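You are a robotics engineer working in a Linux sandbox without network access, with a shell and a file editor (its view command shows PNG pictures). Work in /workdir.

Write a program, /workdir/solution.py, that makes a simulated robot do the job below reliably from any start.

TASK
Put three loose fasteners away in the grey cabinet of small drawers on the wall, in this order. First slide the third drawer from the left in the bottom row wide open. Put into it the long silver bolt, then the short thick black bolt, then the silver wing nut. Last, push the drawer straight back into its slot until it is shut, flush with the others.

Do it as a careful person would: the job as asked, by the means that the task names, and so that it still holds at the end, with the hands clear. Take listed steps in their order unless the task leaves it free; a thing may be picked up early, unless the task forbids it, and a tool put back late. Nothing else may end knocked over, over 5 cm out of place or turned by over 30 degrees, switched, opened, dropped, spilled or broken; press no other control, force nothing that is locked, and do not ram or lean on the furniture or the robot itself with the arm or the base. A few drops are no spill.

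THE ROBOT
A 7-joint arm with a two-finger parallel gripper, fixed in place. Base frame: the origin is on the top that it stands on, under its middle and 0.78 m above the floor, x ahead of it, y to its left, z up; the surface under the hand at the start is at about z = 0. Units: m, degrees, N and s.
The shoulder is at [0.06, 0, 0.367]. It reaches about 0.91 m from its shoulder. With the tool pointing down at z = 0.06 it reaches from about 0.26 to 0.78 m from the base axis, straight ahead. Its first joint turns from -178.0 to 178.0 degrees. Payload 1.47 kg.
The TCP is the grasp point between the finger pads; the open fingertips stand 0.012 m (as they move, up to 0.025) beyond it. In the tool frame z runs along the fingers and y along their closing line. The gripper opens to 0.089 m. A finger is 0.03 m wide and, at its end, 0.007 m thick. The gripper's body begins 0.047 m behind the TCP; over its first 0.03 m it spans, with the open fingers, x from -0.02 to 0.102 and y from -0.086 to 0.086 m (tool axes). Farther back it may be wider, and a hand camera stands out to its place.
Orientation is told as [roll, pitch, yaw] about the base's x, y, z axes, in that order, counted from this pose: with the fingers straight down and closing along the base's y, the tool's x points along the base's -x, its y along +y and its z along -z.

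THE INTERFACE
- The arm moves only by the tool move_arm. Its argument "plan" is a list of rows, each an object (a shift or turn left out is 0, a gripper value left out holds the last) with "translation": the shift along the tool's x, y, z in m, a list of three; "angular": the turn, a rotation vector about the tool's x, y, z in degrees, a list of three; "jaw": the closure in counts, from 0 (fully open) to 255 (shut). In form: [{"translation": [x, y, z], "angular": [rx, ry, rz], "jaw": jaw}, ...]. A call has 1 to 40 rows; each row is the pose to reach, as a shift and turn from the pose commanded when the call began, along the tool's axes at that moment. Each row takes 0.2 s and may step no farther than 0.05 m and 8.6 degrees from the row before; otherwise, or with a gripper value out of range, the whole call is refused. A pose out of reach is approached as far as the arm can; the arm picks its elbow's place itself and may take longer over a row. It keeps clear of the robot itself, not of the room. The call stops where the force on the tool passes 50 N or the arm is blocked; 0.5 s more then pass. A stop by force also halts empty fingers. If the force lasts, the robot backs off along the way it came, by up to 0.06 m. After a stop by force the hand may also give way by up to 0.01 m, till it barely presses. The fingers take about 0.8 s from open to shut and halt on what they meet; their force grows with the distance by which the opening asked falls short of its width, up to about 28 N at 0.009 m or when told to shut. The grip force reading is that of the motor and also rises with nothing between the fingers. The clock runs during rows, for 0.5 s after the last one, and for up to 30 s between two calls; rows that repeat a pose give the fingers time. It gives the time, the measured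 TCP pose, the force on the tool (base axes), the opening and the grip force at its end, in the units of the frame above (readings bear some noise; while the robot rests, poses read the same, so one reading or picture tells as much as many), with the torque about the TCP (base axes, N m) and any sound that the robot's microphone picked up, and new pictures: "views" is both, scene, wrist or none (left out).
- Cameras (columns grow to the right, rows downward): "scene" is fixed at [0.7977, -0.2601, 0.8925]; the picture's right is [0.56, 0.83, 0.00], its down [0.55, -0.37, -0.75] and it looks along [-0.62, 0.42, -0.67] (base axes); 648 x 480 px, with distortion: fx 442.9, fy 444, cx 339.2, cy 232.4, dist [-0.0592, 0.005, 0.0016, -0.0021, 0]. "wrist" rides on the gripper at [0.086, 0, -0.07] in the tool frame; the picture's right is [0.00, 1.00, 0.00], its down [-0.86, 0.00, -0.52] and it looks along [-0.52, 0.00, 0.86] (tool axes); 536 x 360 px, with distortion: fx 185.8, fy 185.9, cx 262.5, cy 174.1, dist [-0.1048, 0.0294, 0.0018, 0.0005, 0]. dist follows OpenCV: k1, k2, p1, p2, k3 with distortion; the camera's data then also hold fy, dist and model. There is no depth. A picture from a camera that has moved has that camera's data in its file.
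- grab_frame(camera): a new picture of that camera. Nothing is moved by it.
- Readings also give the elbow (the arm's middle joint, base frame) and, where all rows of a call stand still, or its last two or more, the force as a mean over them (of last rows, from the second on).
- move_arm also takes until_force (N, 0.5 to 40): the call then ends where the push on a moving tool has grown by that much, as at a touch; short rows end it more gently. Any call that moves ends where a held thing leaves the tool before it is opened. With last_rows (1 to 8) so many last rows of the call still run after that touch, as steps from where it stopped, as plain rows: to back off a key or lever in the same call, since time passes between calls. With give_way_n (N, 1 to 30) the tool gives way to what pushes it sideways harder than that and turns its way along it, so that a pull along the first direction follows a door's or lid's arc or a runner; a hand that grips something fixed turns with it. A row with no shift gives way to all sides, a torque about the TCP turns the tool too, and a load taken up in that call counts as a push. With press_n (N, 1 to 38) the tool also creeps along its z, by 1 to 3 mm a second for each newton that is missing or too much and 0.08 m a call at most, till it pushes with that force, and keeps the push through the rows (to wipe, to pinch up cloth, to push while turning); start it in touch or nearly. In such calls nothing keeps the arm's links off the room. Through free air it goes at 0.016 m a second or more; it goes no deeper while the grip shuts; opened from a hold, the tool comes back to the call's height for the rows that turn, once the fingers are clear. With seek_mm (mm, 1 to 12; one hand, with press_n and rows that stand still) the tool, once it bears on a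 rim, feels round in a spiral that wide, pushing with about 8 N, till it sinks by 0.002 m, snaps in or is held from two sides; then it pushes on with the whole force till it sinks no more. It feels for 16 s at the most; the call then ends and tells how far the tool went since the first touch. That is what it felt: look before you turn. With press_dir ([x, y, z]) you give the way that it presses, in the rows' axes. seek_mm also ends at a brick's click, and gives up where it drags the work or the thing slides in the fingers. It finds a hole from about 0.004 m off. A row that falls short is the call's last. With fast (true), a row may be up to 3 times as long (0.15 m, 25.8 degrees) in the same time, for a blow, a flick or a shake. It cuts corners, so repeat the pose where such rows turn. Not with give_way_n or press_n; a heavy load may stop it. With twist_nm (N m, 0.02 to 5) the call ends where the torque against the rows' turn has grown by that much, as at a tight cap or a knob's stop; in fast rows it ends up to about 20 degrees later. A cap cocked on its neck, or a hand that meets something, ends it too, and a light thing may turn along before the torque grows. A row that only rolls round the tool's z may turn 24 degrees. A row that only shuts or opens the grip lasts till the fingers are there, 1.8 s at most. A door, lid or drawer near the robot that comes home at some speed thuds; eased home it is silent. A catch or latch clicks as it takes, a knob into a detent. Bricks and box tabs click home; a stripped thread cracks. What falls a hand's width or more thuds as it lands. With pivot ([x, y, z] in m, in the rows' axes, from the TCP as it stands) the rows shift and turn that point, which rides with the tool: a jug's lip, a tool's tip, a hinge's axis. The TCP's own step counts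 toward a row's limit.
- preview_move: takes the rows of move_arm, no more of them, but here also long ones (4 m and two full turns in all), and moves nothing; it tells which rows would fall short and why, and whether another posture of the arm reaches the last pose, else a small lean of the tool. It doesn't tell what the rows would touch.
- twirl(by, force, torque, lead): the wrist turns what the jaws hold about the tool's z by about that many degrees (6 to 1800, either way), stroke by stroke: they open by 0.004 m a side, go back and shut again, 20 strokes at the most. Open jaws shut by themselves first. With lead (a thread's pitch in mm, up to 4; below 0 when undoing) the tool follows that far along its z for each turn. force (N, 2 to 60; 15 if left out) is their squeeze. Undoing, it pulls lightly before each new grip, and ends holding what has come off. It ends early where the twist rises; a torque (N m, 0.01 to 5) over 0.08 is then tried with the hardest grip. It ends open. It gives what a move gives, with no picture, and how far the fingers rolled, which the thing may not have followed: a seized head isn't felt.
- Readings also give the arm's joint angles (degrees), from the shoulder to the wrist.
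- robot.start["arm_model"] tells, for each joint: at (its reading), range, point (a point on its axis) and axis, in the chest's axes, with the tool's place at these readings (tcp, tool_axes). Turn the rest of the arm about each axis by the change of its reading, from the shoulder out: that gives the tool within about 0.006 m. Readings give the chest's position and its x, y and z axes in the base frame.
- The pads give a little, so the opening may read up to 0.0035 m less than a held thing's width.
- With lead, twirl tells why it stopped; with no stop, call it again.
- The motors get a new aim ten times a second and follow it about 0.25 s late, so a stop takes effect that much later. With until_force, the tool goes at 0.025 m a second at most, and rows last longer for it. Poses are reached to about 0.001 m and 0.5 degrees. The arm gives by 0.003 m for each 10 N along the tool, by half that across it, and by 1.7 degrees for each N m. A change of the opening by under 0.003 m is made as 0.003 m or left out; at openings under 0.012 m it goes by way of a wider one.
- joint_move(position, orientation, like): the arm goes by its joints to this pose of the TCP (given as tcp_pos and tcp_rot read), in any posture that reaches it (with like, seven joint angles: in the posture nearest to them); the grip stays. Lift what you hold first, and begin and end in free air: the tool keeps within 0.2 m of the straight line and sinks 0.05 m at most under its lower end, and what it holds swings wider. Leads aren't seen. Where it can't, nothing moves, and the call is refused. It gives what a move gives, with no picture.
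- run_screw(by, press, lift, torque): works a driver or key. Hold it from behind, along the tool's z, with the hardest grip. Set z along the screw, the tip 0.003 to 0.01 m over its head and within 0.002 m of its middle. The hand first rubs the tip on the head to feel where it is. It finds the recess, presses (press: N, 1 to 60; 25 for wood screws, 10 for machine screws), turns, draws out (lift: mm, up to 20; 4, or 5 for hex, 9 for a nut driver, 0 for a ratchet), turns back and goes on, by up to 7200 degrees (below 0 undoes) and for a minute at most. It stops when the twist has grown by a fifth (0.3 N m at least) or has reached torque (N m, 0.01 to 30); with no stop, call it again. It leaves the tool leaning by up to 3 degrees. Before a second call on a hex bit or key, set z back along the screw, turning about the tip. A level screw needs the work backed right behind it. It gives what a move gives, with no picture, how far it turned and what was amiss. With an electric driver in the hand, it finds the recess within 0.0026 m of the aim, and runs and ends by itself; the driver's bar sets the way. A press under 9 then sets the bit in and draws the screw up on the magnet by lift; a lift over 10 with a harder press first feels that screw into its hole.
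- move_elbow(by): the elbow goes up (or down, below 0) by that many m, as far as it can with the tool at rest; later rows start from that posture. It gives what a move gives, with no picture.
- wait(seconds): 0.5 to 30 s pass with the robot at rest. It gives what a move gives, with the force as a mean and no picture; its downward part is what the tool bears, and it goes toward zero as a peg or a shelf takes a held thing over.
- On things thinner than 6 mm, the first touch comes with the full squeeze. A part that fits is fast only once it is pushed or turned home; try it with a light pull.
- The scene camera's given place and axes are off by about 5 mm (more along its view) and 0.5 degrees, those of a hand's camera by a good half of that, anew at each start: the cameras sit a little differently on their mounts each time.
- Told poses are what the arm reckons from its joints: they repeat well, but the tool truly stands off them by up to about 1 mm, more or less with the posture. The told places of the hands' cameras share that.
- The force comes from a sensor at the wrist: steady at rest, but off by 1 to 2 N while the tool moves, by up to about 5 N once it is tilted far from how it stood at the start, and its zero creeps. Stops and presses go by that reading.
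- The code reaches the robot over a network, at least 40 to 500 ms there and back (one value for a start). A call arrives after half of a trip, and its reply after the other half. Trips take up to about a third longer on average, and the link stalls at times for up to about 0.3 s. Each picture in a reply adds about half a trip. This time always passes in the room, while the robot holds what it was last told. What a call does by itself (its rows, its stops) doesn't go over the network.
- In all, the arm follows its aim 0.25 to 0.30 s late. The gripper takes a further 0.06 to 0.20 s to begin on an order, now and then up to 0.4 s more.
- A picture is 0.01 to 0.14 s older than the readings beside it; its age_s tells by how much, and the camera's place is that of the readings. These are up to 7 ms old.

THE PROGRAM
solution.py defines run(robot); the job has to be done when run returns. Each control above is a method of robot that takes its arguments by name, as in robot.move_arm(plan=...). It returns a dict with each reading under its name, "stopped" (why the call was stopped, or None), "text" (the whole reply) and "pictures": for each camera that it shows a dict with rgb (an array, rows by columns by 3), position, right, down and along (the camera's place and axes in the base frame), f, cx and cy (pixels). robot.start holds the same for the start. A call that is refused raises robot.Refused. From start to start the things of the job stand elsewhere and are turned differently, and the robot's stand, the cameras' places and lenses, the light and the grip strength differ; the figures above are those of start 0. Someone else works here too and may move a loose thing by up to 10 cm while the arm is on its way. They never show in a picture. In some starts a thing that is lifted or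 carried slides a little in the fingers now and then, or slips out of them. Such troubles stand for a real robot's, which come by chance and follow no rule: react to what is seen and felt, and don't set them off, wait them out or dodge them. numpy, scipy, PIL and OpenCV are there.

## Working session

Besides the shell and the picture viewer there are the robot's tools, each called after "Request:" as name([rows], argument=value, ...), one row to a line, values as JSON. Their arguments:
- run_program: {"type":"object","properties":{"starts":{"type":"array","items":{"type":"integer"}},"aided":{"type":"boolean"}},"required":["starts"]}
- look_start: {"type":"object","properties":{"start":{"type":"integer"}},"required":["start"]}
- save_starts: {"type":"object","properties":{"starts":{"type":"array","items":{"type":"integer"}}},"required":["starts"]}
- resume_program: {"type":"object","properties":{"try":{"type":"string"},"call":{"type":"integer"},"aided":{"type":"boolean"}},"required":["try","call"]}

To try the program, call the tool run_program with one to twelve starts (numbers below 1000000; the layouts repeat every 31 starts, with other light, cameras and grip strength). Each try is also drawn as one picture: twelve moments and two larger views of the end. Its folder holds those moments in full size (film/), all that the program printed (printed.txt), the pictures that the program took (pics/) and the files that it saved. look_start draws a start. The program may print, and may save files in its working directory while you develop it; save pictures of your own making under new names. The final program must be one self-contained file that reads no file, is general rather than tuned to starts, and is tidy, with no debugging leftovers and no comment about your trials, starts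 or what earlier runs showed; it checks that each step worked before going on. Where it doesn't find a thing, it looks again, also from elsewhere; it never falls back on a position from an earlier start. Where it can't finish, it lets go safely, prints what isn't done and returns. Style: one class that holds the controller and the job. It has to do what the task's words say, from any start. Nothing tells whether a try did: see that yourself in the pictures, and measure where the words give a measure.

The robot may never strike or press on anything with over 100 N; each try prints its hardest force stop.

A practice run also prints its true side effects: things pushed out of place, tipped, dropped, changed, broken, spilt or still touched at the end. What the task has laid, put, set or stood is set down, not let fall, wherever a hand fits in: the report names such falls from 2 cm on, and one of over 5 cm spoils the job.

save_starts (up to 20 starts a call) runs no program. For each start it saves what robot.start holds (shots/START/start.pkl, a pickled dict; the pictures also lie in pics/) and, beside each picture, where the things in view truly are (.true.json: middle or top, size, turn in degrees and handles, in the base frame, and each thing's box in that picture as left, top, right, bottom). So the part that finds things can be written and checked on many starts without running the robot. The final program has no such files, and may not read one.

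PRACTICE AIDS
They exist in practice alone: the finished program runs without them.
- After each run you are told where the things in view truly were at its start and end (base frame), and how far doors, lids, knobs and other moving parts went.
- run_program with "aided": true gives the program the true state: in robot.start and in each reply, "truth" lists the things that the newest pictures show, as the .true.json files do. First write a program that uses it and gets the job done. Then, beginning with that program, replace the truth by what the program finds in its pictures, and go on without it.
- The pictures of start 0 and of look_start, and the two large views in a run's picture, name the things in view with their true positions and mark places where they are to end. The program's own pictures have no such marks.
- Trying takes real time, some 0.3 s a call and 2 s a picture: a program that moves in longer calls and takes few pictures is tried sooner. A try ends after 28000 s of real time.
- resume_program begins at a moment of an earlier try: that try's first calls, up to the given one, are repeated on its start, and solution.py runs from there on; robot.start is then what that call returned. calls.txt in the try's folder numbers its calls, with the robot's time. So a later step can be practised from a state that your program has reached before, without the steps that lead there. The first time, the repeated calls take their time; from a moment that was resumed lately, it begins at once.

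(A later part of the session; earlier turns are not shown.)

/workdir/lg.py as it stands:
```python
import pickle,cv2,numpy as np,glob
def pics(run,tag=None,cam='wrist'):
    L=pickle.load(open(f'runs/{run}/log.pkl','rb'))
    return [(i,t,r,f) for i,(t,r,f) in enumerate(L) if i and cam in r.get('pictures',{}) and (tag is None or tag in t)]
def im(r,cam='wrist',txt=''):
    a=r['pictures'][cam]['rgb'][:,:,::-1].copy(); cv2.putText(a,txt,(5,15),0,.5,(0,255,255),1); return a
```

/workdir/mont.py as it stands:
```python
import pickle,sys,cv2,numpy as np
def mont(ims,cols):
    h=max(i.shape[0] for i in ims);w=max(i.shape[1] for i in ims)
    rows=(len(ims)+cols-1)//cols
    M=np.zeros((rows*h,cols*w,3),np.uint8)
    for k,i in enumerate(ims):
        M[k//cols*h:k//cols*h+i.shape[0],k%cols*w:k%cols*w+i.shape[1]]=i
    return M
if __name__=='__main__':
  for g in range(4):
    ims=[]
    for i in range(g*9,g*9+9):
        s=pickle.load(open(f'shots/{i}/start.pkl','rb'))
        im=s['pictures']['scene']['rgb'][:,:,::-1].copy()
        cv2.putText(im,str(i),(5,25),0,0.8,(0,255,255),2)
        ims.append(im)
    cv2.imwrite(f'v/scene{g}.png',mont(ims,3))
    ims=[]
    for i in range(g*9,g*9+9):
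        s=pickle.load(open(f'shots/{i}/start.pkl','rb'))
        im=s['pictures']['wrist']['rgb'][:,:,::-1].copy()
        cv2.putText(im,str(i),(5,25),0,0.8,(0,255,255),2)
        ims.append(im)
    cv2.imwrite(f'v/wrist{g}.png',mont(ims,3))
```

Request:
run_program(starts=[25,2,4,5,7,8,9,10,11,12], aided=true)

```text
start 25: the program ran to its end; ended at 221 s after 102 calls; force stops 0; side effects: none; picture: runs/012_start25/film.png
truly, at the start (base frame, m): bottom third small parts cabinet drawer middle [0.615, 0.165, 0.249], slid to 0.0 (shut 0.0, open 0.125); bolt middle [0.218, -0.246, 0.009], turned 140.0 degrees; bottom third small parts cabinet drawer inside top [0.616, 0.166, 0.232], turned -45.0 degrees; black bolt middle [0.172, -0.163, 0.008], turned -144.0 degrees; wing nut middle [0.324, -0.437, 0.01], turned -46.0 degrees
truly, at the end (base frame, m): bottom third small parts cabinet drawer middle [0.615, 0.165, 0.249], slid to 0.0 (shut 0.0, open 0.125); black bolt middle [0.586, 0.136, 0.24], turned -136.0 degrees; wing nut middle [0.613, 0.153, 0.241], turned -124.0 degrees; second third small parts cabinet drawer middle [0.615, 0.165, 0.395], slid to 0.0 (shut 0.0, open 0.125); third third small parts cabinet drawer middle [0.615, 0.165, 0.322], slid to 0.0 (shut 0.0, open 0.125); bath lid middle [0.638, -0.012, 0.196], turned -45.0 degrees; second right small parts cabinet drawer middle [0.683, 0.096, 0.395], slid to 0.0 (shut 0.0, open 0.125); second second small parts cabinet drawer middle [0.546, 0.233, 0.395], slid to 0.0 (shut 0.0, open 0.125); third right small parts cabinet drawer middle [0.683, 0.096, 0.322], slid to 0.0 (shut 0.0, open 0.125); third second small parts cabinet drawer middle [0.546, 0.233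, 0.322], slid to 0.0 (shut 0.0, open 0.125); top third small parts cabinet drawer middle [0.615, 0.165, 0.468], slid to 0.0 (shut 0.0, open 0.125); top right small parts cabinet drawer middle [0.683, 0.096, 0.468], slid to 0.0 (shut 0.0, open 0.125); top second small parts cabinet drawer middle [0.546, 0.233, 0.468], slid to 0.0 (shut 0.0, open 0.125); bottom right small parts cabinet drawer middle [0.683, 0.096, 0.249], slid to 0.0 (shut 0.0, open 0.125); bottom second small parts cabinet drawer middle [0.546, 0.233, 0.249], slid to 0.0 (shut 0.0, open 0.125); second left small parts cabinet drawer middle [0.477, 0.302, 0.395], slid to 0.0 (shut 0.0, open 0.125)
truly, parts that move: bottom third small parts cabinet drawer slides from 0 (shut) to 125 (open) mm: 0 at the start, 0 to 124.8 on the way, 0 at the end; top second small parts cabinet drawer slides from 0 (shut) to 125 (open) mm: 0 at the start, 0 to 0 on the way, 0 at the end; top third small parts cabinet drawer slides from 0 (shut) to 125 (open) mm: 0 at the start, 0 to 0 on the way, 0 at the end; top left small parts cabinet drawer slides from 0 (shut) to 125 (open) mm: 0 at the start, 0 to 0 on the way, 0 at the end; top right small parts cabinet drawer slides from 0 (shut) to 125 (open) mm: 0 at the start, 0 to 0 on the way, 0 at the end; second second small parts cabinet drawer slides from 0 (shut) to 125 (open) mm: 0 at the start, 0 to 0 on the way, 0 at the end; second third small parts cabinet drawer slides from 0 (shut) to 125 (open) mm: 0 at the start, 0 to 0 on the way, 0 at the end; second left small parts cabinet drawer slides from 0 (shut) to 125 (open) mm: 0 at the start, 0 to 0 on the way, 0 at the end

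start 2: the program ran to its end; ended at 205 s after 98 calls; force stops 0; side effects: none; picture: runs/012_start2/film.png
truly, at the start (base frame, m): bottom third small parts cabinet drawer middle [0.418, 0.551, 0.249], slid to 0.0 (shut 0.0, open 0.125); bolt middle [0.455, 0.001, 0.009], turned 23.0 degrees; black bolt middle [0.331, 0.01, 0.008], turned 81.0 degrees; wing nut middle [0.579, 0.055, 0.01], turned -11.0 degrees; top right small parts cabinet drawer middle [0.515, 0.551, 0.468], slid to 0.0 (shut 0.0, open 0.125); top third small parts cabinet drawer middle [0.418, 0.551, 0.468], slid to 0.0 (shut 0.0, open 0.125); second right small parts cabinet drawer middle [0.515, 0.551, 0.395], slid to 0.0 (shut 0.0, open 0.125); second third small parts cabinet drawer middle [0.418, 0.551, 0.395], slid to 0.0 (shut 0.0, open 0.125); second second small parts cabinet drawer middle [0.321, 0.551, 0.395], slid to 0.0 (shut 0.0, open 0.125); third right small parts cabinet drawer middle [0.515, 0.551, 0.322], slid to 0.0 (shut 0.0, open 0.125); third third small parts cabinet drawer middle [0.418, 0.551, 0.322], slid to 0.0 (shut 0.0, open 0.125); third second small parts cabinet drawer middle [0.321, 0.551, 0.322], slid to 0.0 (shut 0.0, open 0.125); top left small parts cabinet drawer middle [0.224, 0.551, 0.468], slid to 0.0 (shut 0.0, open 0.125); bath lid middle [0.56, 0.442, 0.196], turned 0.0 degrees; second left small parts cabinet drawer middle [0.224, 0.551, 0.395], slid to 0.0 (shut 0.0, open 0.125); bottom right small parts cabinet drawer middle [0.515, 0.551, 0.249], slid to 0.0 (shut 0.0, open 0.125)
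truly, at the end (base frame, m): bottom third small parts cabinet drawer middle [0.418, 0.551, 0.249], slid to 0.0 (shut 0.0, open 0.125); black bolt middle [0.418, 0.517, 0.24], turned 91.0 degrees; second third small parts cabinet drawer middle [0.418, 0.551, 0.395], slid to 0.0 (shut 0.0, open 0.125); third third small parts cabinet drawer middle [0.418, 0.551, 0.322], slid to 0.0 (shut 0.0, open 0.125); bath lid middle [0.56, 0.442, 0.196], turned 0.0 degrees; second second small parts cabinet drawer middle [0.321, 0.551, 0.395], slid to 0.0 (shut 0.0, open 0.125); third second small parts cabinet drawer middle [0.321, 0.551, 0.322], slid to 0.0 (shut 0.0, open 0.125); second right small parts cabinet drawer middle [0.515, 0.551, 0.395], slid to 0.0 (shut 0.0, open 0.125); third right small parts cabinet drawer middle [0.515, 0.551, 0.322], slid to 0.0 (shut 0.0, open 0.125); top third small parts cabinet drawer middle [0.418, 0.551, 0.468], slid to 0.0 (shut 0.0, open 0.125); top second small parts cabinet drawer middle [0.321, 0.551, 0.468], slid to 0.0 (shut 0.0, open 0.125); top right small parts cabinet drawer middle [0.515, 0.551, 0.468], slid to 0.0 (shut 0.0, open 0.125); bottom second small parts cabinet drawer middle [0.321, 0.551, 0.249], slid to 0.0 (shut 0.0, open 0.125); bottom right small parts cabinet drawer middle [0.515, 0.551, 0.249], slid to 0.0 (shut 0.0, open 0.125); second left small parts cabinet drawer middle [0.224, 0.551, 0.395], slid to 0.0 (shut 0.0, open 0.125); third left small parts cabinet drawer middle [0.224, 0.551, 0.322], slid to 0.0 (shut 0.0, open 0.125)
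truly, parts that move: bottom third small parts cabinet drawer slides from 0 (shut) to 125 (open) mm: 0 at the start, 0 to 124.8 on the way, 0 at the end; top right small parts cabinet drawer slides from 0 (shut) to 125 (open) mm: 0 at the start, 0 to 0 on the way, 0 at the end; top third small parts cabinet drawer slides from 0 (shut) to 125 (open) mm: 0 at the start, 0 to 0 on the way, 0 at the end; second right small parts cabinet drawer slides from 0 (shut) to 125 (open) mm: 0 at the start, 0 to 0 on the way, 0 at the end; second third small parts cabinet drawer slides from 0 (shut) to 125 (open) mm: 0 at the start, 0 to 0 on the way, 0 at the end; second second small parts cabinet drawer slides from 0 (shut) to 125 (open) mm: 0 at the start, 0 to 0 on the way, 0 at the end; third right small parts cabinet drawer slides from 0 (shut) to 125 (open) mm: 0 at the start, 0 to 0 on the way, 0 at the end; third third small parts cabinet drawer slides from 0 (shut) to 125 (open) mm: 0 at the start, 0 to 0 on the way, 0 at the end

start 4: the program ran to its end; ended at 205 s after 98 calls; force stops 0; side effects: none; picture: runs/012_start4/film.png
truly, at the start (base frame, m): bottom third small parts cabinet drawer middle [0.756, 0.094, 0.249], slid to 0.0 (shut 0.0, open 0.125); bolt middle [0.32, -0.375, 0.009], turned -20.0 degrees; bottom third small parts cabinet drawer inside top [0.757, 0.095, 0.232], turned -45.0 degrees; black bolt middle [0.512, -0.528, 0.008], turned -7.0 degrees; wing nut middle [0.537, -0.384, 0.01], turned -39.0 degrees; top left small parts cabinet drawer middle [0.619, 0.231, 0.468], slid to 0.0 (shut 0.0, open 0.125); second left small parts cabinet drawer middle [0.619, 0.231, 0.395], slid to 0.0 (shut 0.0, open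 0.125); top second small parts cabinet drawer middle [0.688, 0.162, 0.468], slid to 0.0 (shut 0.0, open 0.125); second second small parts cabinet drawer middle [0.688, 0.162, 0.395], slid to 0.0 (shut 0.0, open 0.125); third left small parts cabinet drawer middle [0.619, 0.231, 0.322], slid to 0.0 (shut 0.0, open 0.125); drill lever middle [0.34, 0.135, 0.263], turned to -0.0 degrees (shut 0.0, open 72.0); third second small parts cabinet drawer middle [0.688, 0.162, 0.322], slid to 0.0 (shut 0.0, open 0.125); top third small parts cabinet drawer middle [0.756, 0.094, 0.468], slid to 0.0 (shut 0.0, open 0.125); bottom left small parts cabinet drawer middle [0.619, 0.231, 0.249], slid to 0.0 (shut 0.0, open 0.125); second third small parts cabinet drawer middle [0.756, 0.094, 0.395], slid to 0.0 (shut 0.0, open 0.125); drill switch middle [0.31, 0.169, 0.192], turned to 0.0 degrees (shut 0.0, open 24.0)
truly, at the end (base frame, m): bottom third small parts cabinet drawer middle [0.756, 0.094, 0.249], slid to 0.0 (shut 0.0, open 0.125); bottom third small parts cabinet drawer inside top [0.757, 0.095, 0.232], turned -45.0 degrees; black bolt middle [0.733, 0.069, 0.24], turned 50.0 degrees; wing nut middle [0.769, 0.072, 0.237], turned -110.0 degrees; second third small parts cabinet drawer middle [0.756, 0.094, 0.395], slid to 0.0 (shut 0.0, open 0.125); third third small parts cabinet drawer middle [0.756, 0.094, 0.322], slid to 0.0 (shut 0.0, open 0.125); bath lid middle [0.779, -0.083, 0.196], turned -45.0 degrees; second right small parts cabinet drawer middle [0.825, 0.025, 0.395], slid to 0.0 (shut 0.0, open 0.125); second second small parts cabinet drawer middle [0.688, 0.162, 0.395], slid to 0.0 (shut 0.0, open 0.125); third right small parts cabinet drawer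 middle [0.825, 0.025, 0.322], slid to 0.0 (shut 0.0, open 0.125); third second small parts cabinet drawer middle [0.688, 0.162, 0.322], slid to 0.0 (shut 0.0, open 0.125); top third small parts cabinet drawer middle [0.756, 0.094, 0.468], slid to 0.0 (shut 0.0, open 0.125); top right small parts cabinet drawer middle [0.825, 0.025, 0.468], slid to 0.0 (shut 0.0, open 0.125); top second small parts cabinet drawer middle [0.688, 0.162, 0.468], slid to 0.0 (shut 0.0, open 0.125); bottom right small parts cabinet drawer middle [0.825, 0.025, 0.249], slid to 0.0 (shut 0.0, open 0.125); bottom second small parts cabinet drawer middle [0.688, 0.162, 0.249], slid to 0.0 (shut 0.0, open 0.125)
truly, parts that move: bottom third small parts cabinet drawer slides from 0 (shut) to 125 (open) mm: 0 at the start, 0 to 124.8 on the way, 0 at the end; top left small parts cabinet drawer slides from 0 (shut) to 125 (open) mm: 0 at the start, 0 to 0 on the way, 0 at the end; second left small parts cabinet drawer slides from 0 (shut) to 125 (open) mm: 0 at the start, 0 to 0 on the way, 0 at the end; top second small parts cabinet drawer slides from 0 (shut) to 125 (open) mm: 0 at the start, 0 to 0 on the way, 0 at the end; second second small parts cabinet drawer slides from 0 (shut) to 125 (open) mm: 0 at the start, 0 to 0 on the way, 0 at the end; third left small parts cabinet drawer slides from 0 (shut) to 125 (open) mm: 0 at the start, 0 to 0 on the way, 0 at the end; drill lever turns from 0 (shut) to 72 (open) degrees: -0 at the start, -0 to -0 on the way, -0 at the end; third second small parts cabinet drawer slides from 0 (shut) to 125 (open) mm: 0 at the start, 0 to 0 on the way, 0 at the end

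start 5: the program ran to its end; ended at 201 s after 89 calls; force stops 0; side effects: none; picture: runs/012_start5/film.png
truly, at the start (base frame, m): bottom third small parts cabinet drawer middle [0.518, 0.601, 0.249], slid to 0.0 (shut 0.0, open 0.125); bolt middle [0.324, 0.104, 0.009], turned -116.0 degrees; bottom third small parts cabinet drawer inside top [0.518, 0.602, 0.232], turned 0.0 degrees; black bolt middle [0.634, 0.043, 0.008], turned 31.0 degrees; wing nut middle [0.694, -0.015, 0.01], turned 49.0 degrees
truly, at the end (base frame, m): bottom third small parts cabinet drawer middle [0.518, 0.601, 0.249], slid to 0.0 (shut 0.0, open 0.125); bottom third small parts cabinet drawer inside top [0.518, 0.602, 0.232], turned 0.0 degrees; black bolt middle [0.518, 0.56, 0.24], turned 90.0 degrees; wing nut middle [0.518, 0.589, 0.245], turned 92.0 degrees; second third small parts cabinet drawer middle [0.518, 0.601, 0.395], slid to 0.0 (shut 0.0, open 0.125); third third small parts cabinet drawer middle [0.518, 0.601, 0.322], slid to 0.0 (shut 0.0, open 0.125); bath lid middle [0.66, 0.492, 0.196], turned 0.0 degrees; second second small parts cabinet drawer middle [0.421, 0.601, 0.395], slid to 0.0 (shut 0.0, open 0.125); second right small parts cabinet drawer middle [0.615, 0.601, 0.395], slid to 0.0 (shut 0.0, open 0.125); third second small parts cabinet drawer middle [0.421, 0.601, 0.322], slid to 0.0 (shut 0.0, open 0.125); third right small parts cabinet drawer middle [0.615, 0.601, 0.322], slid to 0.0 (shut 0.0, open 0.125); top third small parts cabinet drawer middle [0.518, 0.601, 0.468], slid to 0.0 (shut 0.0, open 0.125); top second small parts cabinet drawer middle [0.421, 0.601, 0.468], slid to 0.0 (shut 0.0, open 0.125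); top right small parts cabinet drawer middle [0.615, 0.601, 0.468], slid to 0.0 (shut 0.0, open 0.125); bottom second small parts cabinet drawer middle [0.421, 0.601, 0.249], slid to 0.0 (shut 0.0, open 0.125); bottom right small parts cabinet drawer middle [0.615, 0.601, 0.249], slid to 0.0 (shut 0.0, open 0.125)
truly, parts that move: bottom third small parts cabinet drawer slides from 0 (shut) to 125 (open) mm: 0 at the start, 0 to 124.8 on the way, 0 at the end; top left small parts cabinet drawer slides from 0 (shut) to 125 (open) mm: 0 at the start, 0 to 0 on the way, 0 at the end; top second small parts cabinet drawer slides from 0 (shut) to 125 (open) mm: 0 at the start, 0 to 0 on the way, 0 at the end; second left small parts cabinet drawer slides from 0 (shut) to 125 (open) mm: 0 at the start, 0 to 0 on the way, 0 at the end; second second small parts cabinet drawer slides from 0 (shut) to 125 (open) mm: 0 at the start, 0 to 0 on the way, 0 at the end; top third small parts cabinet drawer slides from 0 (shut) to 125 (open) mm: 0 at the start, 0 to 0 on the way, 0 at the end; drill lever turns from 0 (shut) to 72 (open) degrees: -0 at the start, -0 to -0 on the way, -0 at the end; third left small parts cabinet drawer slides from 0 (shut) to 125 (open) mm: 0 at the start, 0 to 0 on the way, 0 at the end

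start 7: the program ran to its end; ended at 227 s after 98 calls; force stops 0; side effects: none; picture: runs/012_start7/film.png
truly, at the start (base frame, m): bottom third small parts cabinet drawer middle [0.685, 0.094, 0.249], slid to 0.0 (shut 0.0, open 0.125); bolt middle [0.23, -0.221, 0.009], turned -130.0 degrees; bottom third small parts cabinet drawer inside top [0.687, 0.095, 0.232], turned -45.0 degrees; black bolt middle [0.23, -0.335, 0.008], turned -137.0 degrees; wing nut middle [0.465, -0.493, 0.01], turned 91.0 degrees; top second small parts cabinet drawer middle [0.617, 0.162, 0.468], slid to 0.0 (shut 0.0, open 0.125); top third small parts cabinet drawer middle [0.685, 0.094, 0.468], slid to 0.0 (shut 0.0, open 0.125); top left small parts cabinet drawer middle [0.548, 0.231, 0.468], slid to 0.0 (shut 0.0, open 0.125); second second small parts cabinet drawer middle [0.617, 0.162, 0.395], slid to 0.0 (shut 0.0, open 0.125); drill lever middle [0.269, 0.135, 0.263], turned to -0.0 degrees (shut 0.0, open 72.0); second third small parts cabinet drawer middle [0.685, 0.094, 0.395], slid to 0.0 (shut 0.0, open 0.125); top right small parts cabinet drawer middle [0.754, 0.025, 0.468], slid to 0.0 (shut 0.0, open 0.125); second left small parts cabinet drawer middle [0.548, 0.231, 0.395], slid to 0.0 (shut 0.0, open 0.125); third second small parts cabinet drawer middle [0.617, 0.162, 0.322], slid to 0.0 (shut 0.0, open 0.125); second right small parts cabinet drawer middle [0.754, 0.025, 0.395], slid to 0.0 (shut 0.0, open 0.125); third third small parts cabinet drawer middle [0.685, 0.094, 0.322], slid to 0.0 (shut 0.0, open 0.125)
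truly, at the end (base frame, m): bottom third small parts cabinet drawer middle [0.685, 0.094, 0.249], slid to 0.0 (shut 0.0, open 0.125); bottom third small parts cabinet drawer inside top [0.687, 0.095, 0.232], turned -45.0 degrees; black bolt middle [0.659, 0.067, 0.24], turned -133.0 degrees; second third small parts cabinet drawer middle [0.685, 0.094, 0.395], slid to 0.0 (shut 0.0, open 0.125); third third small parts cabinet drawer middle [0.685, 0.094, 0.322], slid to 0.0 (shut 0.0, open 0.125); bath lid middle [0.709, -0.083, 0.196], turned -45.0 degrees; second right small parts cabinet drawer middle [0.754, 0.025, 0.395], slid to 0.0 (shut 0.0, open 0.125); second second small parts cabinet drawer middle [0.617, 0.162, 0.395], slid to 0.0 (shut 0.0, open 0.125); third right small parts cabinet drawer middle [0.754, 0.025, 0.322], slid to 0.0 (shut 0.0, open 0.125); third second small parts cabinet drawer middle [0.617, 0.162, 0.322], slid to 0.0 (shut 0.0, open 0.125); top third small parts cabinet drawer middle [0.685, 0.094, 0.468], slid to 0.0 (shut 0.0, open 0.125); top right small parts cabinet drawer middle [0.754, 0.025, 0.468], slid to 0.0 (shut 0.0, open 0.125); top second small parts cabinet drawer middle [0.617, 0.162, 0.468], slid to 0.0 (shut 0.0, open 0.125); bottom right small parts cabinet drawer middle [0.754, 0.025, 0.249], slid to 0.0 (shut 0.0, open 0.125); bottom second small parts cabinet drawer middle [0.617, 0.162, 0.249], slid to 0.0 (shut 0.0, open 0.125); second left small parts cabinet drawer middle [0.548, 0.231, 0.395], slid to 0.0 (shut 0.0, open 0.125)
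truly, parts that move: bottom third small parts cabinet drawer slides from 0 (shut) to 125 (open) mm: 0 at the start, 0 to 124.8 on the way, 0 at the end; top second small parts cabinet drawer slides from 0 (shut) to 125 (open) mm: 0 at the start, 0 to 0 on the way, 0 at the end; top third small parts cabinet drawer slides from 0 (shut) to 125 (open) mm: 0 at the start, 0 to 0 on the way, 0 at the end; top left small parts cabinet drawer slides from 0 (shut) to 125 (open) mm: 0 at the start, 0 to 0 on the way, 0 at the end; second second small parts cabinet drawer slides from 0 (shut) to 125 (open) mm: 0 at the start, 0 to 0 on the way, 0 at the end; drill lever turns from 0 (shut) to 72 (open) degrees: -0 at the start, -0 to -0 on the way, -0 at the end; second third small parts cabinet drawer slides from 0 (shut) to 125 (open) mm: 0 at the start, 0 to 0 on the way, 0 at the end; top right small parts cabinet drawer slides from 0 (shut) to 125 (open) mm: 0 at the start, 0 to 0 on the way, 0 at the end

start 8: the program ran to its end; ended at 183 s after 88 calls; force stops 0; side effects: none; picture: runs/012_start8/film.png
truly, at the start (base frame, m): bottom third small parts cabinet drawer middle [0.468, 0.601, 0.249], slid to 0.0 (shut 0.0, open 0.125); bolt middle [0.318, 0.132, 0.009], turned 158.0 degrees; bottom third small parts cabinet drawer inside top [0.468, 0.602, 0.232], turned 0.0 degrees; black bolt middle [0.485, 0.01, 0.008], turned 58.0 degrees; wing nut middle [0.696, -0.062, 0.01], turned 168.0 degrees; top left small parts cabinet drawer middle [0.274, 0.601, 0.468], slid to 0.0 (shut 0.0, open 0.125); top second small parts cabinet drawer middle [0.371, 0.601, 0.468], slid to 0.0 (shut 0.0, open 0.125); drill lever middle [0.145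, 0.336, 0.263], turned to -0.0 degrees (shut 0.0, open 72.0); top third small parts cabinet drawer middle [0.468, 0.601, 0.468], slid to 0.0 (shut 0.0, open 0.125); second left small parts cabinet drawer middle [0.274, 0.601, 0.395], slid to 0.0 (shut 0.0, open 0.125); second second small parts cabinet drawer middle [0.371, 0.601, 0.395], slid to 0.0 (shut 0.0, open 0.125); second third small parts cabinet drawer middle [0.468, 0.601, 0.395], slid to 0.0 (shut 0.0, open 0.125); third left small parts cabinet drawer middle [0.274, 0.601, 0.322], slid to 0.0 (shut 0.0, open 0.125); third second small parts cabinet drawer middle [0.371, 0.601, 0.322], slid to 0.0 (shut 0.0, open 0.125); top right small parts cabinet drawer middle [0.565, 0.601, 0.468], slid to 0.0 (shut 0.0, open 0.125)
truly, at the end (base frame, m): bottom third small parts cabinet drawer middle [0.468, 0.601, 0.249], slid to 0.0 (shut 0.0, open 0.125); bottom third small parts cabinet drawer inside top [0.468, 0.602, 0.232], turned 0.0 degrees; black bolt middle [0.469, 0.565, 0.24], turned 90.0 degrees; wing nut middle [0.444, 0.581, 0.237], turned 124.0 degrees; second third small parts cabinet drawer middle [0.468, 0.601, 0.395], slid to 0.0 (shut 0.0, open 0.125); third third small parts cabinet drawer middle [0.468, 0.601, 0.322], slid to 0.0 (shut 0.0, open 0.125); bath lid middle [0.61, 0.492, 0.196], turned 0.0 degrees; second right small parts cabinet drawer middle [0.565, 0.601, 0.395], slid to 0.0 (shut 0.0, open 0.125); third right small parts cabinet drawer middle [0.565, 0.601, 0.322], slid to 0.0 (shut 0.0, open 0.125); second second small parts cabinet drawer middle [0.371, 0.601, 0.395], slid to 0.0 (shut 0.0, open 0.125); third second small parts cabinet drawer middle [0.371, 0.601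, 0.322], slid to 0.0 (shut 0.0, open 0.125); top third small parts cabinet drawer middle [0.468, 0.601, 0.468], slid to 0.0 (shut 0.0, open 0.125); top right small parts cabinet drawer middle [0.565, 0.601, 0.468], slid to 0.0 (shut 0.0, open 0.125); top second small parts cabinet drawer middle [0.371, 0.601, 0.468], slid to 0.0 (shut 0.0, open 0.125); bottom right small parts cabinet drawer middle [0.565, 0.601, 0.249], slid to 0.0 (shut 0.0, open 0.125); bottom second small parts cabinet drawer middle [0.371, 0.601, 0.249], slid to 0.0 (shut 0.0, open 0.125)
truly, parts that move: bottom third small parts cabinet drawer slides from 0 (shut) to 125 (open) mm: 0 at the start, 0 to 124.8 on the way, 0 at the end; top left small parts cabinet drawer slides from 0 (shut) to 125 (open) mm: 0 at the start, 0 to 0 on the way, 0 at the end; top second small parts cabinet drawer slides from 0 (shut) to 125 (open) mm: 0 at the start, 0 to 0 on the way, 0 at the end; drill lever turns from 0 (shut) to 72 (open) degrees: -0 at the start, -0 to -0 on the way, -0 at the end; top third small parts cabinet drawer slides from 0 (shut) to 125 (open) mm: 0 at the start, 0 to 0 on the way, 0 at the end; second left small parts cabinet drawer slides from 0 (shut) to 125 (open) mm: 0 at the start, 0 to 0 on the way, 0 at the end; second second small parts cabinet drawer slides from 0 (shut) to 125 (open) mm: 0 at the start, 0 to 0 on the way, 0 at the end; second third small parts cabinet drawer slides from 0 (shut) to 125 (open) mm: 0 at the start, 0 to 0 on the way, 0 at the end

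start 9: the program ran to its end; ended at 186 s after 86 calls; force stops 0; side effects: none; picture: runs/012_start9/film.png
truly, at the start (base frame, m): bottom third small parts cabinet drawer middle [0.519, 0.551, 0.249], slid to 0.0 (shut 0.0, open 0.125); bolt middle [0.444, 0.048, 0.009], turned -133.0 degrees; black bolt middle [0.421, -0.058, 0.008], turned -52.0 degrees; wing nut middle [0.752, -0.099, 0.01], turned -58.0 degrees; drill lever middle [0.195, 0.286, 0.263], turned to -0.0 degrees (shut 0.0, open 72.0)
truly, at the end (base frame, m): bottom third small parts cabinet drawer middle [0.519, 0.551, 0.249], slid to 0.0 (shut 0.0, open 0.125); black bolt middle [0.518, 0.512, 0.24], turned -92.0 degrees; second third small parts cabinet drawer middle [0.519, 0.551, 0.395], slid to 0.0 (shut 0.0, open 0.125); third third small parts cabinet drawer middle [0.519, 0.551, 0.322], slid to 0.0 (shut 0.0, open 0.125); bath lid middle [0.66, 0.442, 0.196], turned 0.0 degrees; second second small parts cabinet drawer middle [0.421, 0.551, 0.395], slid to 0.0 (shut 0.0, open 0.125); second right small parts cabinet drawer middle [0.616, 0.551, 0.395], slid to 0.0 (shut 0.0, open 0.125); third second small parts cabinet drawer middle [0.421, 0.551, 0.322], slid to 0.0 (shut 0.0, open 0.125); third right small parts cabinet drawer middle [0.616, 0.551, 0.322], slid to 0.0 (shut 0.0, open 0.125); top third small parts cabinet drawer middle [0.519, 0.551, 0.468], slid to 0.0 (shut 0.0, open 0.125); top second small parts cabinet drawer middle [0.421, 0.551, 0.468], slid to 0.0 (shut 0.0, open 0.125); top right small parts cabinet drawer middle [0.616, 0.551, 0.468], slid to 0.0 (shut 0.0, open 0.125); bottom second small parts cabinet drawer middle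 [0.421, 0.551, 0.249], slid to 0.0 (shut 0.0, open 0.125); bottom right small parts cabinet drawer middle [0.616, 0.551, 0.249], slid to 0.0 (shut 0.0, open 0.125); second left small parts cabinet drawer middle [0.324, 0.551, 0.395], slid to 0.0 (shut 0.0, open 0.125); third left small parts cabinet drawer middle [0.324, 0.551, 0.322], slid to 0.0 (shut 0.0, open 0.125)
truly, parts that move: bottom third small parts cabinet drawer slides from 0 (shut) to 125 (open) mm: 0 at the start, 0 to 124.6 on the way, 0 at the end; drill lever turns from 0 (shut) to 72 (open) degrees: -0 at the start, -0 to -0 on the way, -0 at the end; top left small parts cabinet drawer slides from 0 (shut) to 125 (open) mm: 0 at the start, 0 to 0 on the way, 0 at the end; top second small parts cabinet drawer slides from 0 (shut) to 125 (open) mm: 0 at the start, 0 to 0 on the way, 0 at the end; second left small parts cabinet drawer slides from 0 (shut) to 125 (open) mm: 0 at the start, 0 to 0 on the way, 0 at the end; top third small parts cabinet drawer slides from 0 (shut) to 125 (open) mm: 0 at the start, 0 to 0 on the way, 0 at the end; second second small parts cabinet drawer slides from 0 (shut) to 125 (open) mm: 0 at the start, 0 to 0 on the way, 0 at the end; second third small parts cabinet drawer slides from 0 (shut) to 125 (open) mm: 0 at the start, 0 to 0 on the way, 0 at the end

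start 10: the program ran to its end; ended at 186 s after 86 calls; force stops 0; side effects: none; picture: runs/012_start10/film.png
truly, at the start (base frame, m): bottom third small parts cabinet drawer middle [0.756, 0.094, 0.249], slid to 0.0 (shut 0.0, open 0.125); bolt middle [0.327, -0.195, 0.009], turned -175.0 degrees; black bolt middle [0.262, -0.233, 0.008], turned -132.0 degrees; wing nut middle [0.303, -0.363, 0.01], turned -154.0 degrees
truly, at the end (base frame, m): bottom third small parts cabinet drawer middle [0.756, 0.094, 0.249], slid to 0.0 (shut 0.0, open 0.125); black bolt middle [0.733, 0.071, 0.24], turned -135.0 degrees; wing nut middle [0.769, 0.078, 0.237], turned -117.0 degrees; second third small parts cabinet drawer middle [0.756, 0.094, 0.395], slid to 0.0 (shut 0.0, open 0.125); third third small parts cabinet drawer middle [0.756, 0.094, 0.322], slid to 0.0 (shut 0.0, open 0.125); bath lid middle [0.779, -0.083, 0.196], turned -45.0 degrees; second right small parts cabinet drawer middle [0.825, 0.025, 0.395], slid to 0.0 (shut 0.0, open 0.125); third right small parts cabinet drawer middle [0.825, 0.025, 0.322], slid to 0.0 (shut 0.0, open 0.125); second second small parts cabinet drawer middle [0.688, 0.162, 0.395], slid to 0.0 (shut 0.0, open 0.125); third second small parts cabinet drawer middle [0.688, 0.162, 0.322], slid to 0.0 (shut 0.0, open 0.125); top third small parts cabinet drawer middle [0.756, 0.094, 0.468], slid to 0.0 (shut 0.0, open 0.125); top right small parts cabinet drawer middle [0.825, 0.025, 0.468], slid to 0.0 (shut 0.0, open 0.125); top second small parts cabinet drawer middle [0.688, 0.162, 0.468], slid to 0.0 (shut 0.0, open 0.125); bottom right small parts cabinet drawer middle [0.825, 0.025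, 0.249], slid to 0.0 (shut 0.0, open 0.125); bottom second small parts cabinet drawer middle [0.688, 0.162, 0.249], slid to 0.0 (shut 0.0, open 0.125); second left small parts cabinet drawer middle [0.619, 0.231, 0.395], slid to 0.0 (shut 0.0, open 0.125)
truly, parts that move: bottom third small parts cabinet drawer slides from 0 (shut) to 125 (open) mm: 0 at the start, 0 to 124.6 on the way, 0 at the end; top second small parts cabinet drawer slides from 0 (shut) to 125 (open) mm: 0 at the start, 0 to 0 on the way, 0 at the end; top left small parts cabinet drawer slides from 0 (shut) to 125 (open) mm: 0 at the start, 0 to 0 on the way, 0 at the end; top third small parts cabinet drawer slides from 0 (shut) to 125 (open) mm: 0 at the start, 0 to 0 on the way, 0 at the end; second second small parts cabinet drawer slides from 0 (shut) to 125 (open) mm: 0 at the start, 0 to 0 on the way, 0 at the end; second left small parts cabinet drawer slides from 0 (shut) to 125 (open) mm: 0 at the start, 0 to 0 on the way, 0 at the end; second third small parts cabinet drawer slides from 0 (shut) to 125 (open) mm: 0 at the start, 0 to 0 on the way, 0 at the end; top right small parts cabinet drawer slides from 0 (shut) to 125 (open) mm: 0 at the start, 0 to 0 on the way, 0 at the end

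start 11: the program ran to its end; ended at 200 s after 89 calls; force stops 0; side effects: none; picture: runs/012_start11/film.png
truly, at the start (base frame, m): bottom third small parts cabinet drawer middle [0.419, 0.551, 0.249], slid to 0.0 (shut 0.0, open 0.125); bolt middle [0.342, 0.0, 0.009], turned -39.0 degrees; bottom third small parts cabinet drawer inside top [0.419, 0.552, 0.232], turned 0.0 degrees; black bolt middle [0.495, 0.106, 0.008], turned 136.0 degrees; wing nut middle [0.426, -0.058, 0.01], turned -155.0 degrees; top left small parts cabinet drawer middle [0.225, 0.551, 0.468], slid to 0.0 (shut 0.0, open 0.125); top second small parts cabinet drawer middle [0.321, 0.551, 0.468], slid to 0.0 (shut 0.0, open 0.125); second left small parts cabinet drawer middle [0.225, 0.551, 0.395], slid to 0.0 (shut 0.0, open 0.125); second second small parts cabinet drawer middle [0.321, 0.551, 0.395], slid to 0.0 (shut 0.0, open 0.125); drill lever middle [0.095, 0.286, 0.263], turned to -0.0 degrees (shut 0.0, open 72.0); top third small parts cabinet drawer middle [0.419, 0.551, 0.468], slid to 0.0 (shut 0.0, open 0.125); third left small parts cabinet drawer middle [0.225, 0.551, 0.322], slid to 0.0 (shut 0.0, open 0.125); third second small parts cabinet drawer middle [0.321, 0.551, 0.322], slid to 0.0 (shut 0.0, open 0.125); second third small parts cabinet drawer middle [0.419, 0.551, 0.395], slid to 0.0 (shut 0.0, open 0.125); bottom left small parts cabinet drawer middle [0.225, 0.551, 0.249], slid to 0.0 (shut 0.0, open 0.125); top right small parts cabinet drawer middle [0.516, 0.551, 0.468], slid to 0.0 (shut 0.0, open 0.125)
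truly, at the end (base frame, m): bottom third small parts cabinet drawer middle [0.419, 0.551, 0.249], slid to 0.0 (shut 0.0, open 0.125); bottom third small parts cabinet drawer inside top [0.419, 0.552, 0.232], turned 0.0 degrees; black bolt middle [0.416, 0.511, 0.24], turned 94.0 degrees; wing nut middle [0.423, 0.541, 0.242], turned -105.0 degrees; second third small parts cabinet drawer middle [0.419, 0.551, 0.395], slid to 0.0 (shut 0.0, open 0.125); third third small parts cabinet drawer middle [0.419, 0.551, 0.322], slid to 0.0 (shut 0.0, open 0.125); bath lid middle [0.56, 0.442, 0.196], turned 0.0 degrees; second second small parts cabinet drawer middle [0.321, 0.551, 0.395], slid to 0.0 (shut 0.0, open 0.125); third second small parts cabinet drawer middle [0.321, 0.551, 0.322], slid to 0.0 (shut 0.0, open 0.125); second right small parts cabinet drawer middle [0.516, 0.551, 0.395], slid to 0.0 (shut 0.0, open 0.125); third right small parts cabinet drawer middle [0.516, 0.551, 0.322], slid to 0.0 (shut 0.0, open 0.125); top third small parts cabinet drawer middle [0.419, 0.551, 0.468], slid to 0.0 (shut 0.0, open 0.125); top second small parts cabinet drawer middle [0.321, 0.551, 0.468], slid to 0.0 (shut 0.0, open 0.125); top right small parts cabinet drawer middle [0.516, 0.551, 0.468], slid to 0.0 (shut 0.0, open 0.125); bottom second small parts cabinet drawer middle [0.321, 0.551, 0.249], slid to 0.0 (shut 0.0, open 0.125); bottom right small parts cabinet drawer middle [0.516, 0.551, 0.249], slid to 0.0 (shut 0.0, open 0.125)
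truly, parts that move: bottom third small parts cabinet drawer slides from 0 (shut) to 125 (open) mm: 0 at the start, 0 to 124.8 on the way, 0 at the end; top left small parts cabinet drawer slides from 0 (shut) to 125 (open) mm: 0 at the start, 0 to 0 on the way, 0 at the end; top second small parts cabinet drawer slides from 0 (shut) to 125 (open) mm: 0 at the start, 0 to 0 on the way, 0 at the end; second left small parts cabinet drawer slides from 0 (shut) to 125 (open) mm: 0 at the start, 0 to 0 on the way, 0 at the end; second second small parts cabinet drawer slides from 0 (shut) to 125 (open) mm: 0 at the start, 0 to 0 on the way, 0 at the end; drill lever turns from 0 (shut) to 72 (open) degrees: -0 at the start, -0 to -0 on the way, -0 at the end; top third small parts cabinet drawer slides from 0 (shut) to 125 (open) mm: 0 at the start, 0 to 0 on the way, 0 at the end; third left small parts cabinet drawer slides from 0 (shut) to 125 (open) mm: 0 at the start, 0 to 0 on the way, 0 at the end

start 12: the program ran to its end; ended at 211 s after 98 calls; force stops 0; side effects: none; picture: runs/012_start12/film.png
truly, at the start (base frame, m): bottom third small parts cabinet drawer middle [0.518, 0.601, 0.249], slid to 0.0 (shut 0.0, open 0.125); bolt middle [0.63, -0.048, 0.009], turned 24.0 degrees; bottom third small parts cabinet drawer inside top [0.518, 0.602, 0.232], turned 0.0 degrees; black bolt middle [0.738, 0.011, 0.008], turned -17.0 degrees; wing nut middle [0.714, -0.073, 0.01], turned -22.0 degrees; drill lever middle [0.195, 0.336, 0.263], turned to -0.0 degrees (shut 0.0, open 72.0); drill switch middle [0.15, 0.339, 0.192], turned to 0.0 degrees (shut 0.0, open 24.0)
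truly, at the end (base frame, m): bottom third small parts cabinet drawer middle [0.518, 0.601, 0.249], slid to 0.0 (shut 0.0, open 0.125); black bolt middle [0.518, 0.576, 0.24], turned -90.0 degrees; second third small parts cabinet drawer middle [0.518, 0.601, 0.395], slid to 0.0 (shut 0.0, open 0.125); third third small parts cabinet drawer middle [0.518, 0.601, 0.322], slid to 0.0 (shut 0.0, open 0.125); bath lid middle [0.66, 0.492, 0.196], turned 0.0 degrees; second second small parts cabinet drawer middle [0.421, 0.601, 0.395], slid to 0.0 (shut 0.0, open 0.125); second right small parts cabinet drawer middle [0.615, 0.601, 0.395], slid to 0.0 (shut 0.0, open 0.125); third second small parts cabinet drawer middle [0.421, 0.601, 0.322], slid to 0.0 (shut 0.0, open 0.125); third right small parts cabinet drawer middle [0.615, 0.601, 0.322], slid to 0.0 (shut 0.0, open 0.125); top third small parts cabinet drawer middle [0.518, 0.601, 0.468], slid to 0.0 (shut 0.0, open 0.125); top second small parts cabinet drawer middle [0.421, 0.601, 0.468], slid to 0.0 (shut 0.0, open 0.125); top right small parts cabinet drawer middle [0.615, 0.601, 0.468], slid to 0.0 (shut 0.0, open 0.125); bottom second small parts cabinet drawer middle [0.421, 0.601, 0.249], slid to 0.0 (shut 0.0, open 0.125); bottom right small parts cabinet drawer middle [0.615, 0.601, 0.249], slid to 0.0 (shut 0.0, open 0.125); second left small parts cabinet drawer middle [0.324, 0.601, 0.395], slid to 0.0 (shut 0.0, open 0.125); third left small parts cabinet drawer middle [0.324, 0.601, 0.322], slid to 0.0 (shut 0.0, open 0.125)
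truly, parts that move: bottom third small parts cabinet drawer slides from 0 (shut) to 125 (open) mm: 0 at the start, 0 to 124.8 on the way, 0 at the end; drill lever turns from 0 (shut) to 72 (open) degrees: -0 at the start, -0 to -0 on the way, -0 at the end; drill switch turns from 0 (shut) to 24 (open) degrees: 0 at the start, 0 to 0 on the way, 0 at the end; top left small parts cabinet drawer slides from 0 (shut) to 125 (open) mm: 0 at the start, 0 to 0 on the way, 0 at the end; top second small parts cabinet drawer slides from 0 (shut) to 125 (open) mm: 0 at the start, 0 to 0 on the way, 0 at the end; second left small parts cabinet drawer slides from 0 (shut) to 125 (open) mm: 0 at the start, 0 to 0 on the way, 0 at the end; second second small parts cabinet drawer slides from 0 (shut) to 125 (open) mm: 0 at the start, 0 to 0 on the way, 0 at the end; top third small parts cabinet drawer slides from 0 (shut) to 125 (open) mm: 0 at the start, 0 to 0 on the way, 0 at the end
```

```bash
cd /workdir && cp core.py core_v2.py; python3 rep.py 012
```

```text
== 012_start10 grid 0.38 0.36 0.35 0.38 gain 380 620 480 frame ['[-1.3  2. ] yaw 0.25'] calls 69
    [('bolt', [-2, -33, 240], -92, 0), ('black', [0, -95, 240], -90, 0), ('wing ', [21, -63, 237], -70, 114)]
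== 012_start11 grid 0.53 0.39 0.52 0.41 gain 368 601 331 frame ['[-1.  2.] yaw 0.00'] calls 72
    [('bolt', [-2, -34, 240], -91, 0), ('black', [-1, -99, 240], 91, 0), ('wing ', [6, -72, 243], -108, 33)]
== 012_start12 grid 0.37 0.42 0.51 0.35 gain 350 812 334 frame ['[-0.9  1.8] yaw 0.05'] calls 78
   empty grasp  71 
    [('bolt', [1, -40, 240], 90, 0), ('black', [1, -89, 240], -90, 0), ('wing ', [2, -65, 258], -90, 4)]
== 012_start2 grid 0.46 0.51 0.45 0.38 gain 403 652 584 frame ['[0.  2.3] yaw -0.00'] calls 78
 33 carry                    m t72 [  25.4 -396.7  215.5] F   g20 stopped in row 5: the held thing left the tool 
   wing nut [ 164. -432.] 57 side -3.0 along 3.9 dh 68 5 [w 0.71 [164 -432]] 0.7s
    [('bolt', [1, -42, 237], 88, 120), ('black', [0, -92, 240], 91, 6), ('wing ', [0, -77, 256], 89, 32)]
== 012_start25 grid 0.42 0.28 0.53 0.39 gain 444 600 443 frame ['[-0.   0.6] yaw -0.11'] calls 81
   long bolt [  14. -506.] 6 side -4.4 along -3.2 dh -179 6 [l 0.64 [22 -505] l 0.78 [14 -506]] 0.7s
    REACH False tilt 4 clear 0.000
    REACH True tilt 4 clear 0.001
    [('bolt', [2, -33, 238], -92, 119), ('black', [0, -96, 240], -91, 0), ('wing ', [7, -68, 243], -93, 31)]
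== 012_start4 grid 0.48 0.35 0.45 0.38 gain 388 701 622 frame ['[-1.2  1.7] yaw 0.14'] calls 78
 33 carry                    m t73 [   2.9 -293.6  312.6] F   g20 stopped in row 11: the held thing left the tool 
    [('bolt', [5, -31, 237], -103, 120), ('black', [2, -95, 240], 95, 0), ('wing ', [25, -67, 237], -66, 114)]
== 012_start5 grid 0.47 0.42 0.46 0.42 gain 479 645 460 frame ['[0.7 2.6] yaw -0.10'] calls 72
    [('bolt', [-6, -34, 239], -89, 60), ('black', [-1, -100, 240], 90, 0), ('wing ', [-1, -73, 247], 91, 8)]
== 012_start7 grid 0.37 0.40 0.49 0.40 gain 445 650 247 frame ['[-0.8  1.7] yaw 0.14'] calls 78
   empty grasp  71 
    [('bolt', [1, -34, 240], -90, 0), ('black', [1, -99, 240], -90, 0), ('wing ', [-7, -70, 243], 98, 29)]
== 012_start8 grid 0.54 0.43 0.57 0.36 0.47 gain 271 618 444 frame ['[-0.1  2.3] yaw 0.10'] calls 70
   long bolt [-161. -402.] 162 side 10.4 along 1.3 dh 4 6 [l 0.77 [-161 -402] w 0.67 [-148 -406]] 0.8s
    [('bolt', [2, -41, 240], 89, 0), ('black', [1, -93, 240], 90, 1), ('wing ', [-2, -75, 255], 94, 40)]
== 012_start9 grid 0.54 0.29 0.48 0.41 gain 394 727 478 frame ['[-0.6  2. ] yaw 0.05'] calls 69
    [('bolt', [0, -32, 240], -92, 0), ('black', [0, -96, 240], -91, 0), ('wing ', [1, -69, 249], -90, 16)]
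```

```bash
cd /workdir && for s in 4 2 8; do echo == $s; grep -h "SPOT\|left the" runs/012_start$s/dev.txt | sed -E "s/np.float[0-9]+\(|array\(|[(),']//g" | cut -c1-130; done; cat > t22.py <<'E'
from lg import *
from mont import mont
ims=[]
for run,k in (('012_start4',2),('012_start8',0),('012_start8',1),('012_start25',1),('012_start2',6),('012_start2',7)):
    P=[p for p in pics(run) if 'search_b' in p[1] or 'look_cl' in p[1]]
    i,t,r,f=P[k]; ims.append(im(r,txt=run+' '+t[-12:])[:230])
cv2.imwrite('v/a.png',mont(ims,2))
E
python3 t22.py
```

```text
== 4
    SPOT long bolt [  22. -573.] 24 err side 0.4 along 0.8 dh -1 11 [l 0.79 [17 -575] w 0.54 [0 -583] l 0.89 [22 -573] w 0.54 [31 
    SPOT long bolt [  22. -571.] 27 err side 1.3 along -0.1 dh 2 6 [l 0.86 [22 -571] w 0.5 [5 -580] l 0.84 [23 -571] w 0.48 [29 -5
 33 carry                    m t73 [   2.9 -293.6  312.6] F [ 0.3 -0.   0.6] w0.0 [-32  -1   9 121   7  57 119] g20 stopped in row
    SPOT long bolt [-110. -386.] 285 err side 3.5 along 0.1 dh 2 10 [l 0.95 [-110 -386] w 0.65 [-106 -402] l 0.64 [-112 -378]] 1.3
    SPOT long bolt [-109. -386.] 282 err side 2.4 along -0.6 dh -1 6 [l 0.91 [-109 -386] w 0.41 [-111 -376] l 0.87 [-109 -388] w 0
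    SPOT black bolt [ 263. -545.] 33 err side 3.4 along -0.2 dh -5 14 [b 0.92 [263 -545]] 1.9s
    SPOT black bolt [ 263. -545.] 39 err side 2.1 along 2.7 dh 1 12 [b 0.93 [263 -545]] 1.5s
    SPOT wing nut [ 181. -425.] 6 err side 1.6 along -0.5 dh 0 7 [w 0.87 [181 -425]] 0.8s
    SPOT wing nut [ 182. -427.] 6 err side 1.4 along -0.7 dh 0 4 [w 0.92 [182 -427]] 0.5s
== 2
    SPOT long bolt [  40. -485.] 21 err side -3.0 along 2.9 dh -2 10 [l 0.83 [40 -485] w 0.57 [48 -483] l 0.75 [36 -486] w 0.52 [1
    SPOT long bolt [  36. -485.] 24 err side -2.4 along 2.0 dh 1 6 [l 0.75 [40 -483] w 0.44 [41 -483] l 0.75 [36 -485] w 0.44 [19 
 33 carry                    m t72 [  25.4 -396.7  215.5] F [-0.1  0.2  0.2] w0.0 [  9  -5   3 143   4  41 141] g20 stopped in row
    SPOT long bolt [  14. -415.] 30 err side -2.0 along 1.9 dh -1 10 [l 0.9 [14 -415] b 0.58 [41 -413] w 0.64 [22 -412] l 0.86 [13
    SPOT long bolt [  14. -413.] 33 err side -0.9 along -1.8 dh 2 3 [l 0.77 [14 -413] w 0.46 [15 -412]] 0.4s
    SPOT black bolt [ -81. -475.] 78 err side -6.0 along 1.9 dh -3 14 [b 0.93 [-81 -475]] 1.9s
    SPOT black bolt [ -84. -476.] 78 err side -3.6 along 2.2 dh -3 14 [b 0.95 [-84 -476]] 1.7s
    SPOT wing nut [ 164. -432.] 57 err side -3.0 along 3.9 dh 68 5 [w 0.71 [164 -432]] 0.7s
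    SPOT wing nut [ 162. -431.] 171 err side -2.4 along 1.9 dh 2 4 [w 0.75 [162 -431]] 0.5s
== 8
    SPOT long bolt [-161. -402.] 162 err side 10.4 along 1.3 dh 4 6 [l 0.77 [-161 -402] w 0.67 [-148 -406]] 0.8s
    SPOT long bolt [-152. -402.] 159 err side 1.7 along -1.0 dh 1 3 [l 0.81 [-152 -402] w 0.47 [-132 -410]] 0.3s
    SPOT black bolt [  17. -526.] 54 err side -0.8 along 3.0 dh -4 14 [b 0.93 [17 -526]] 1.7s
    SPOT black bolt [  15. -525.] 57 err side -0.2 along 2.3 dh -1 12 [b 0.94 [15 -525]] 1.5s
    SPOT wing nut [ 228. -599.] 168 err side -0.9 along 3.6 dh 0 6 [w 0.9 [228 -599]] 0.8s
    SPOT wing nut [ 228. -596.] 168 err side 0.4 along 1.0 dh 0 4 [w 0.88 [228 -596] w 0.53 [166 -630]] 0.5s
```

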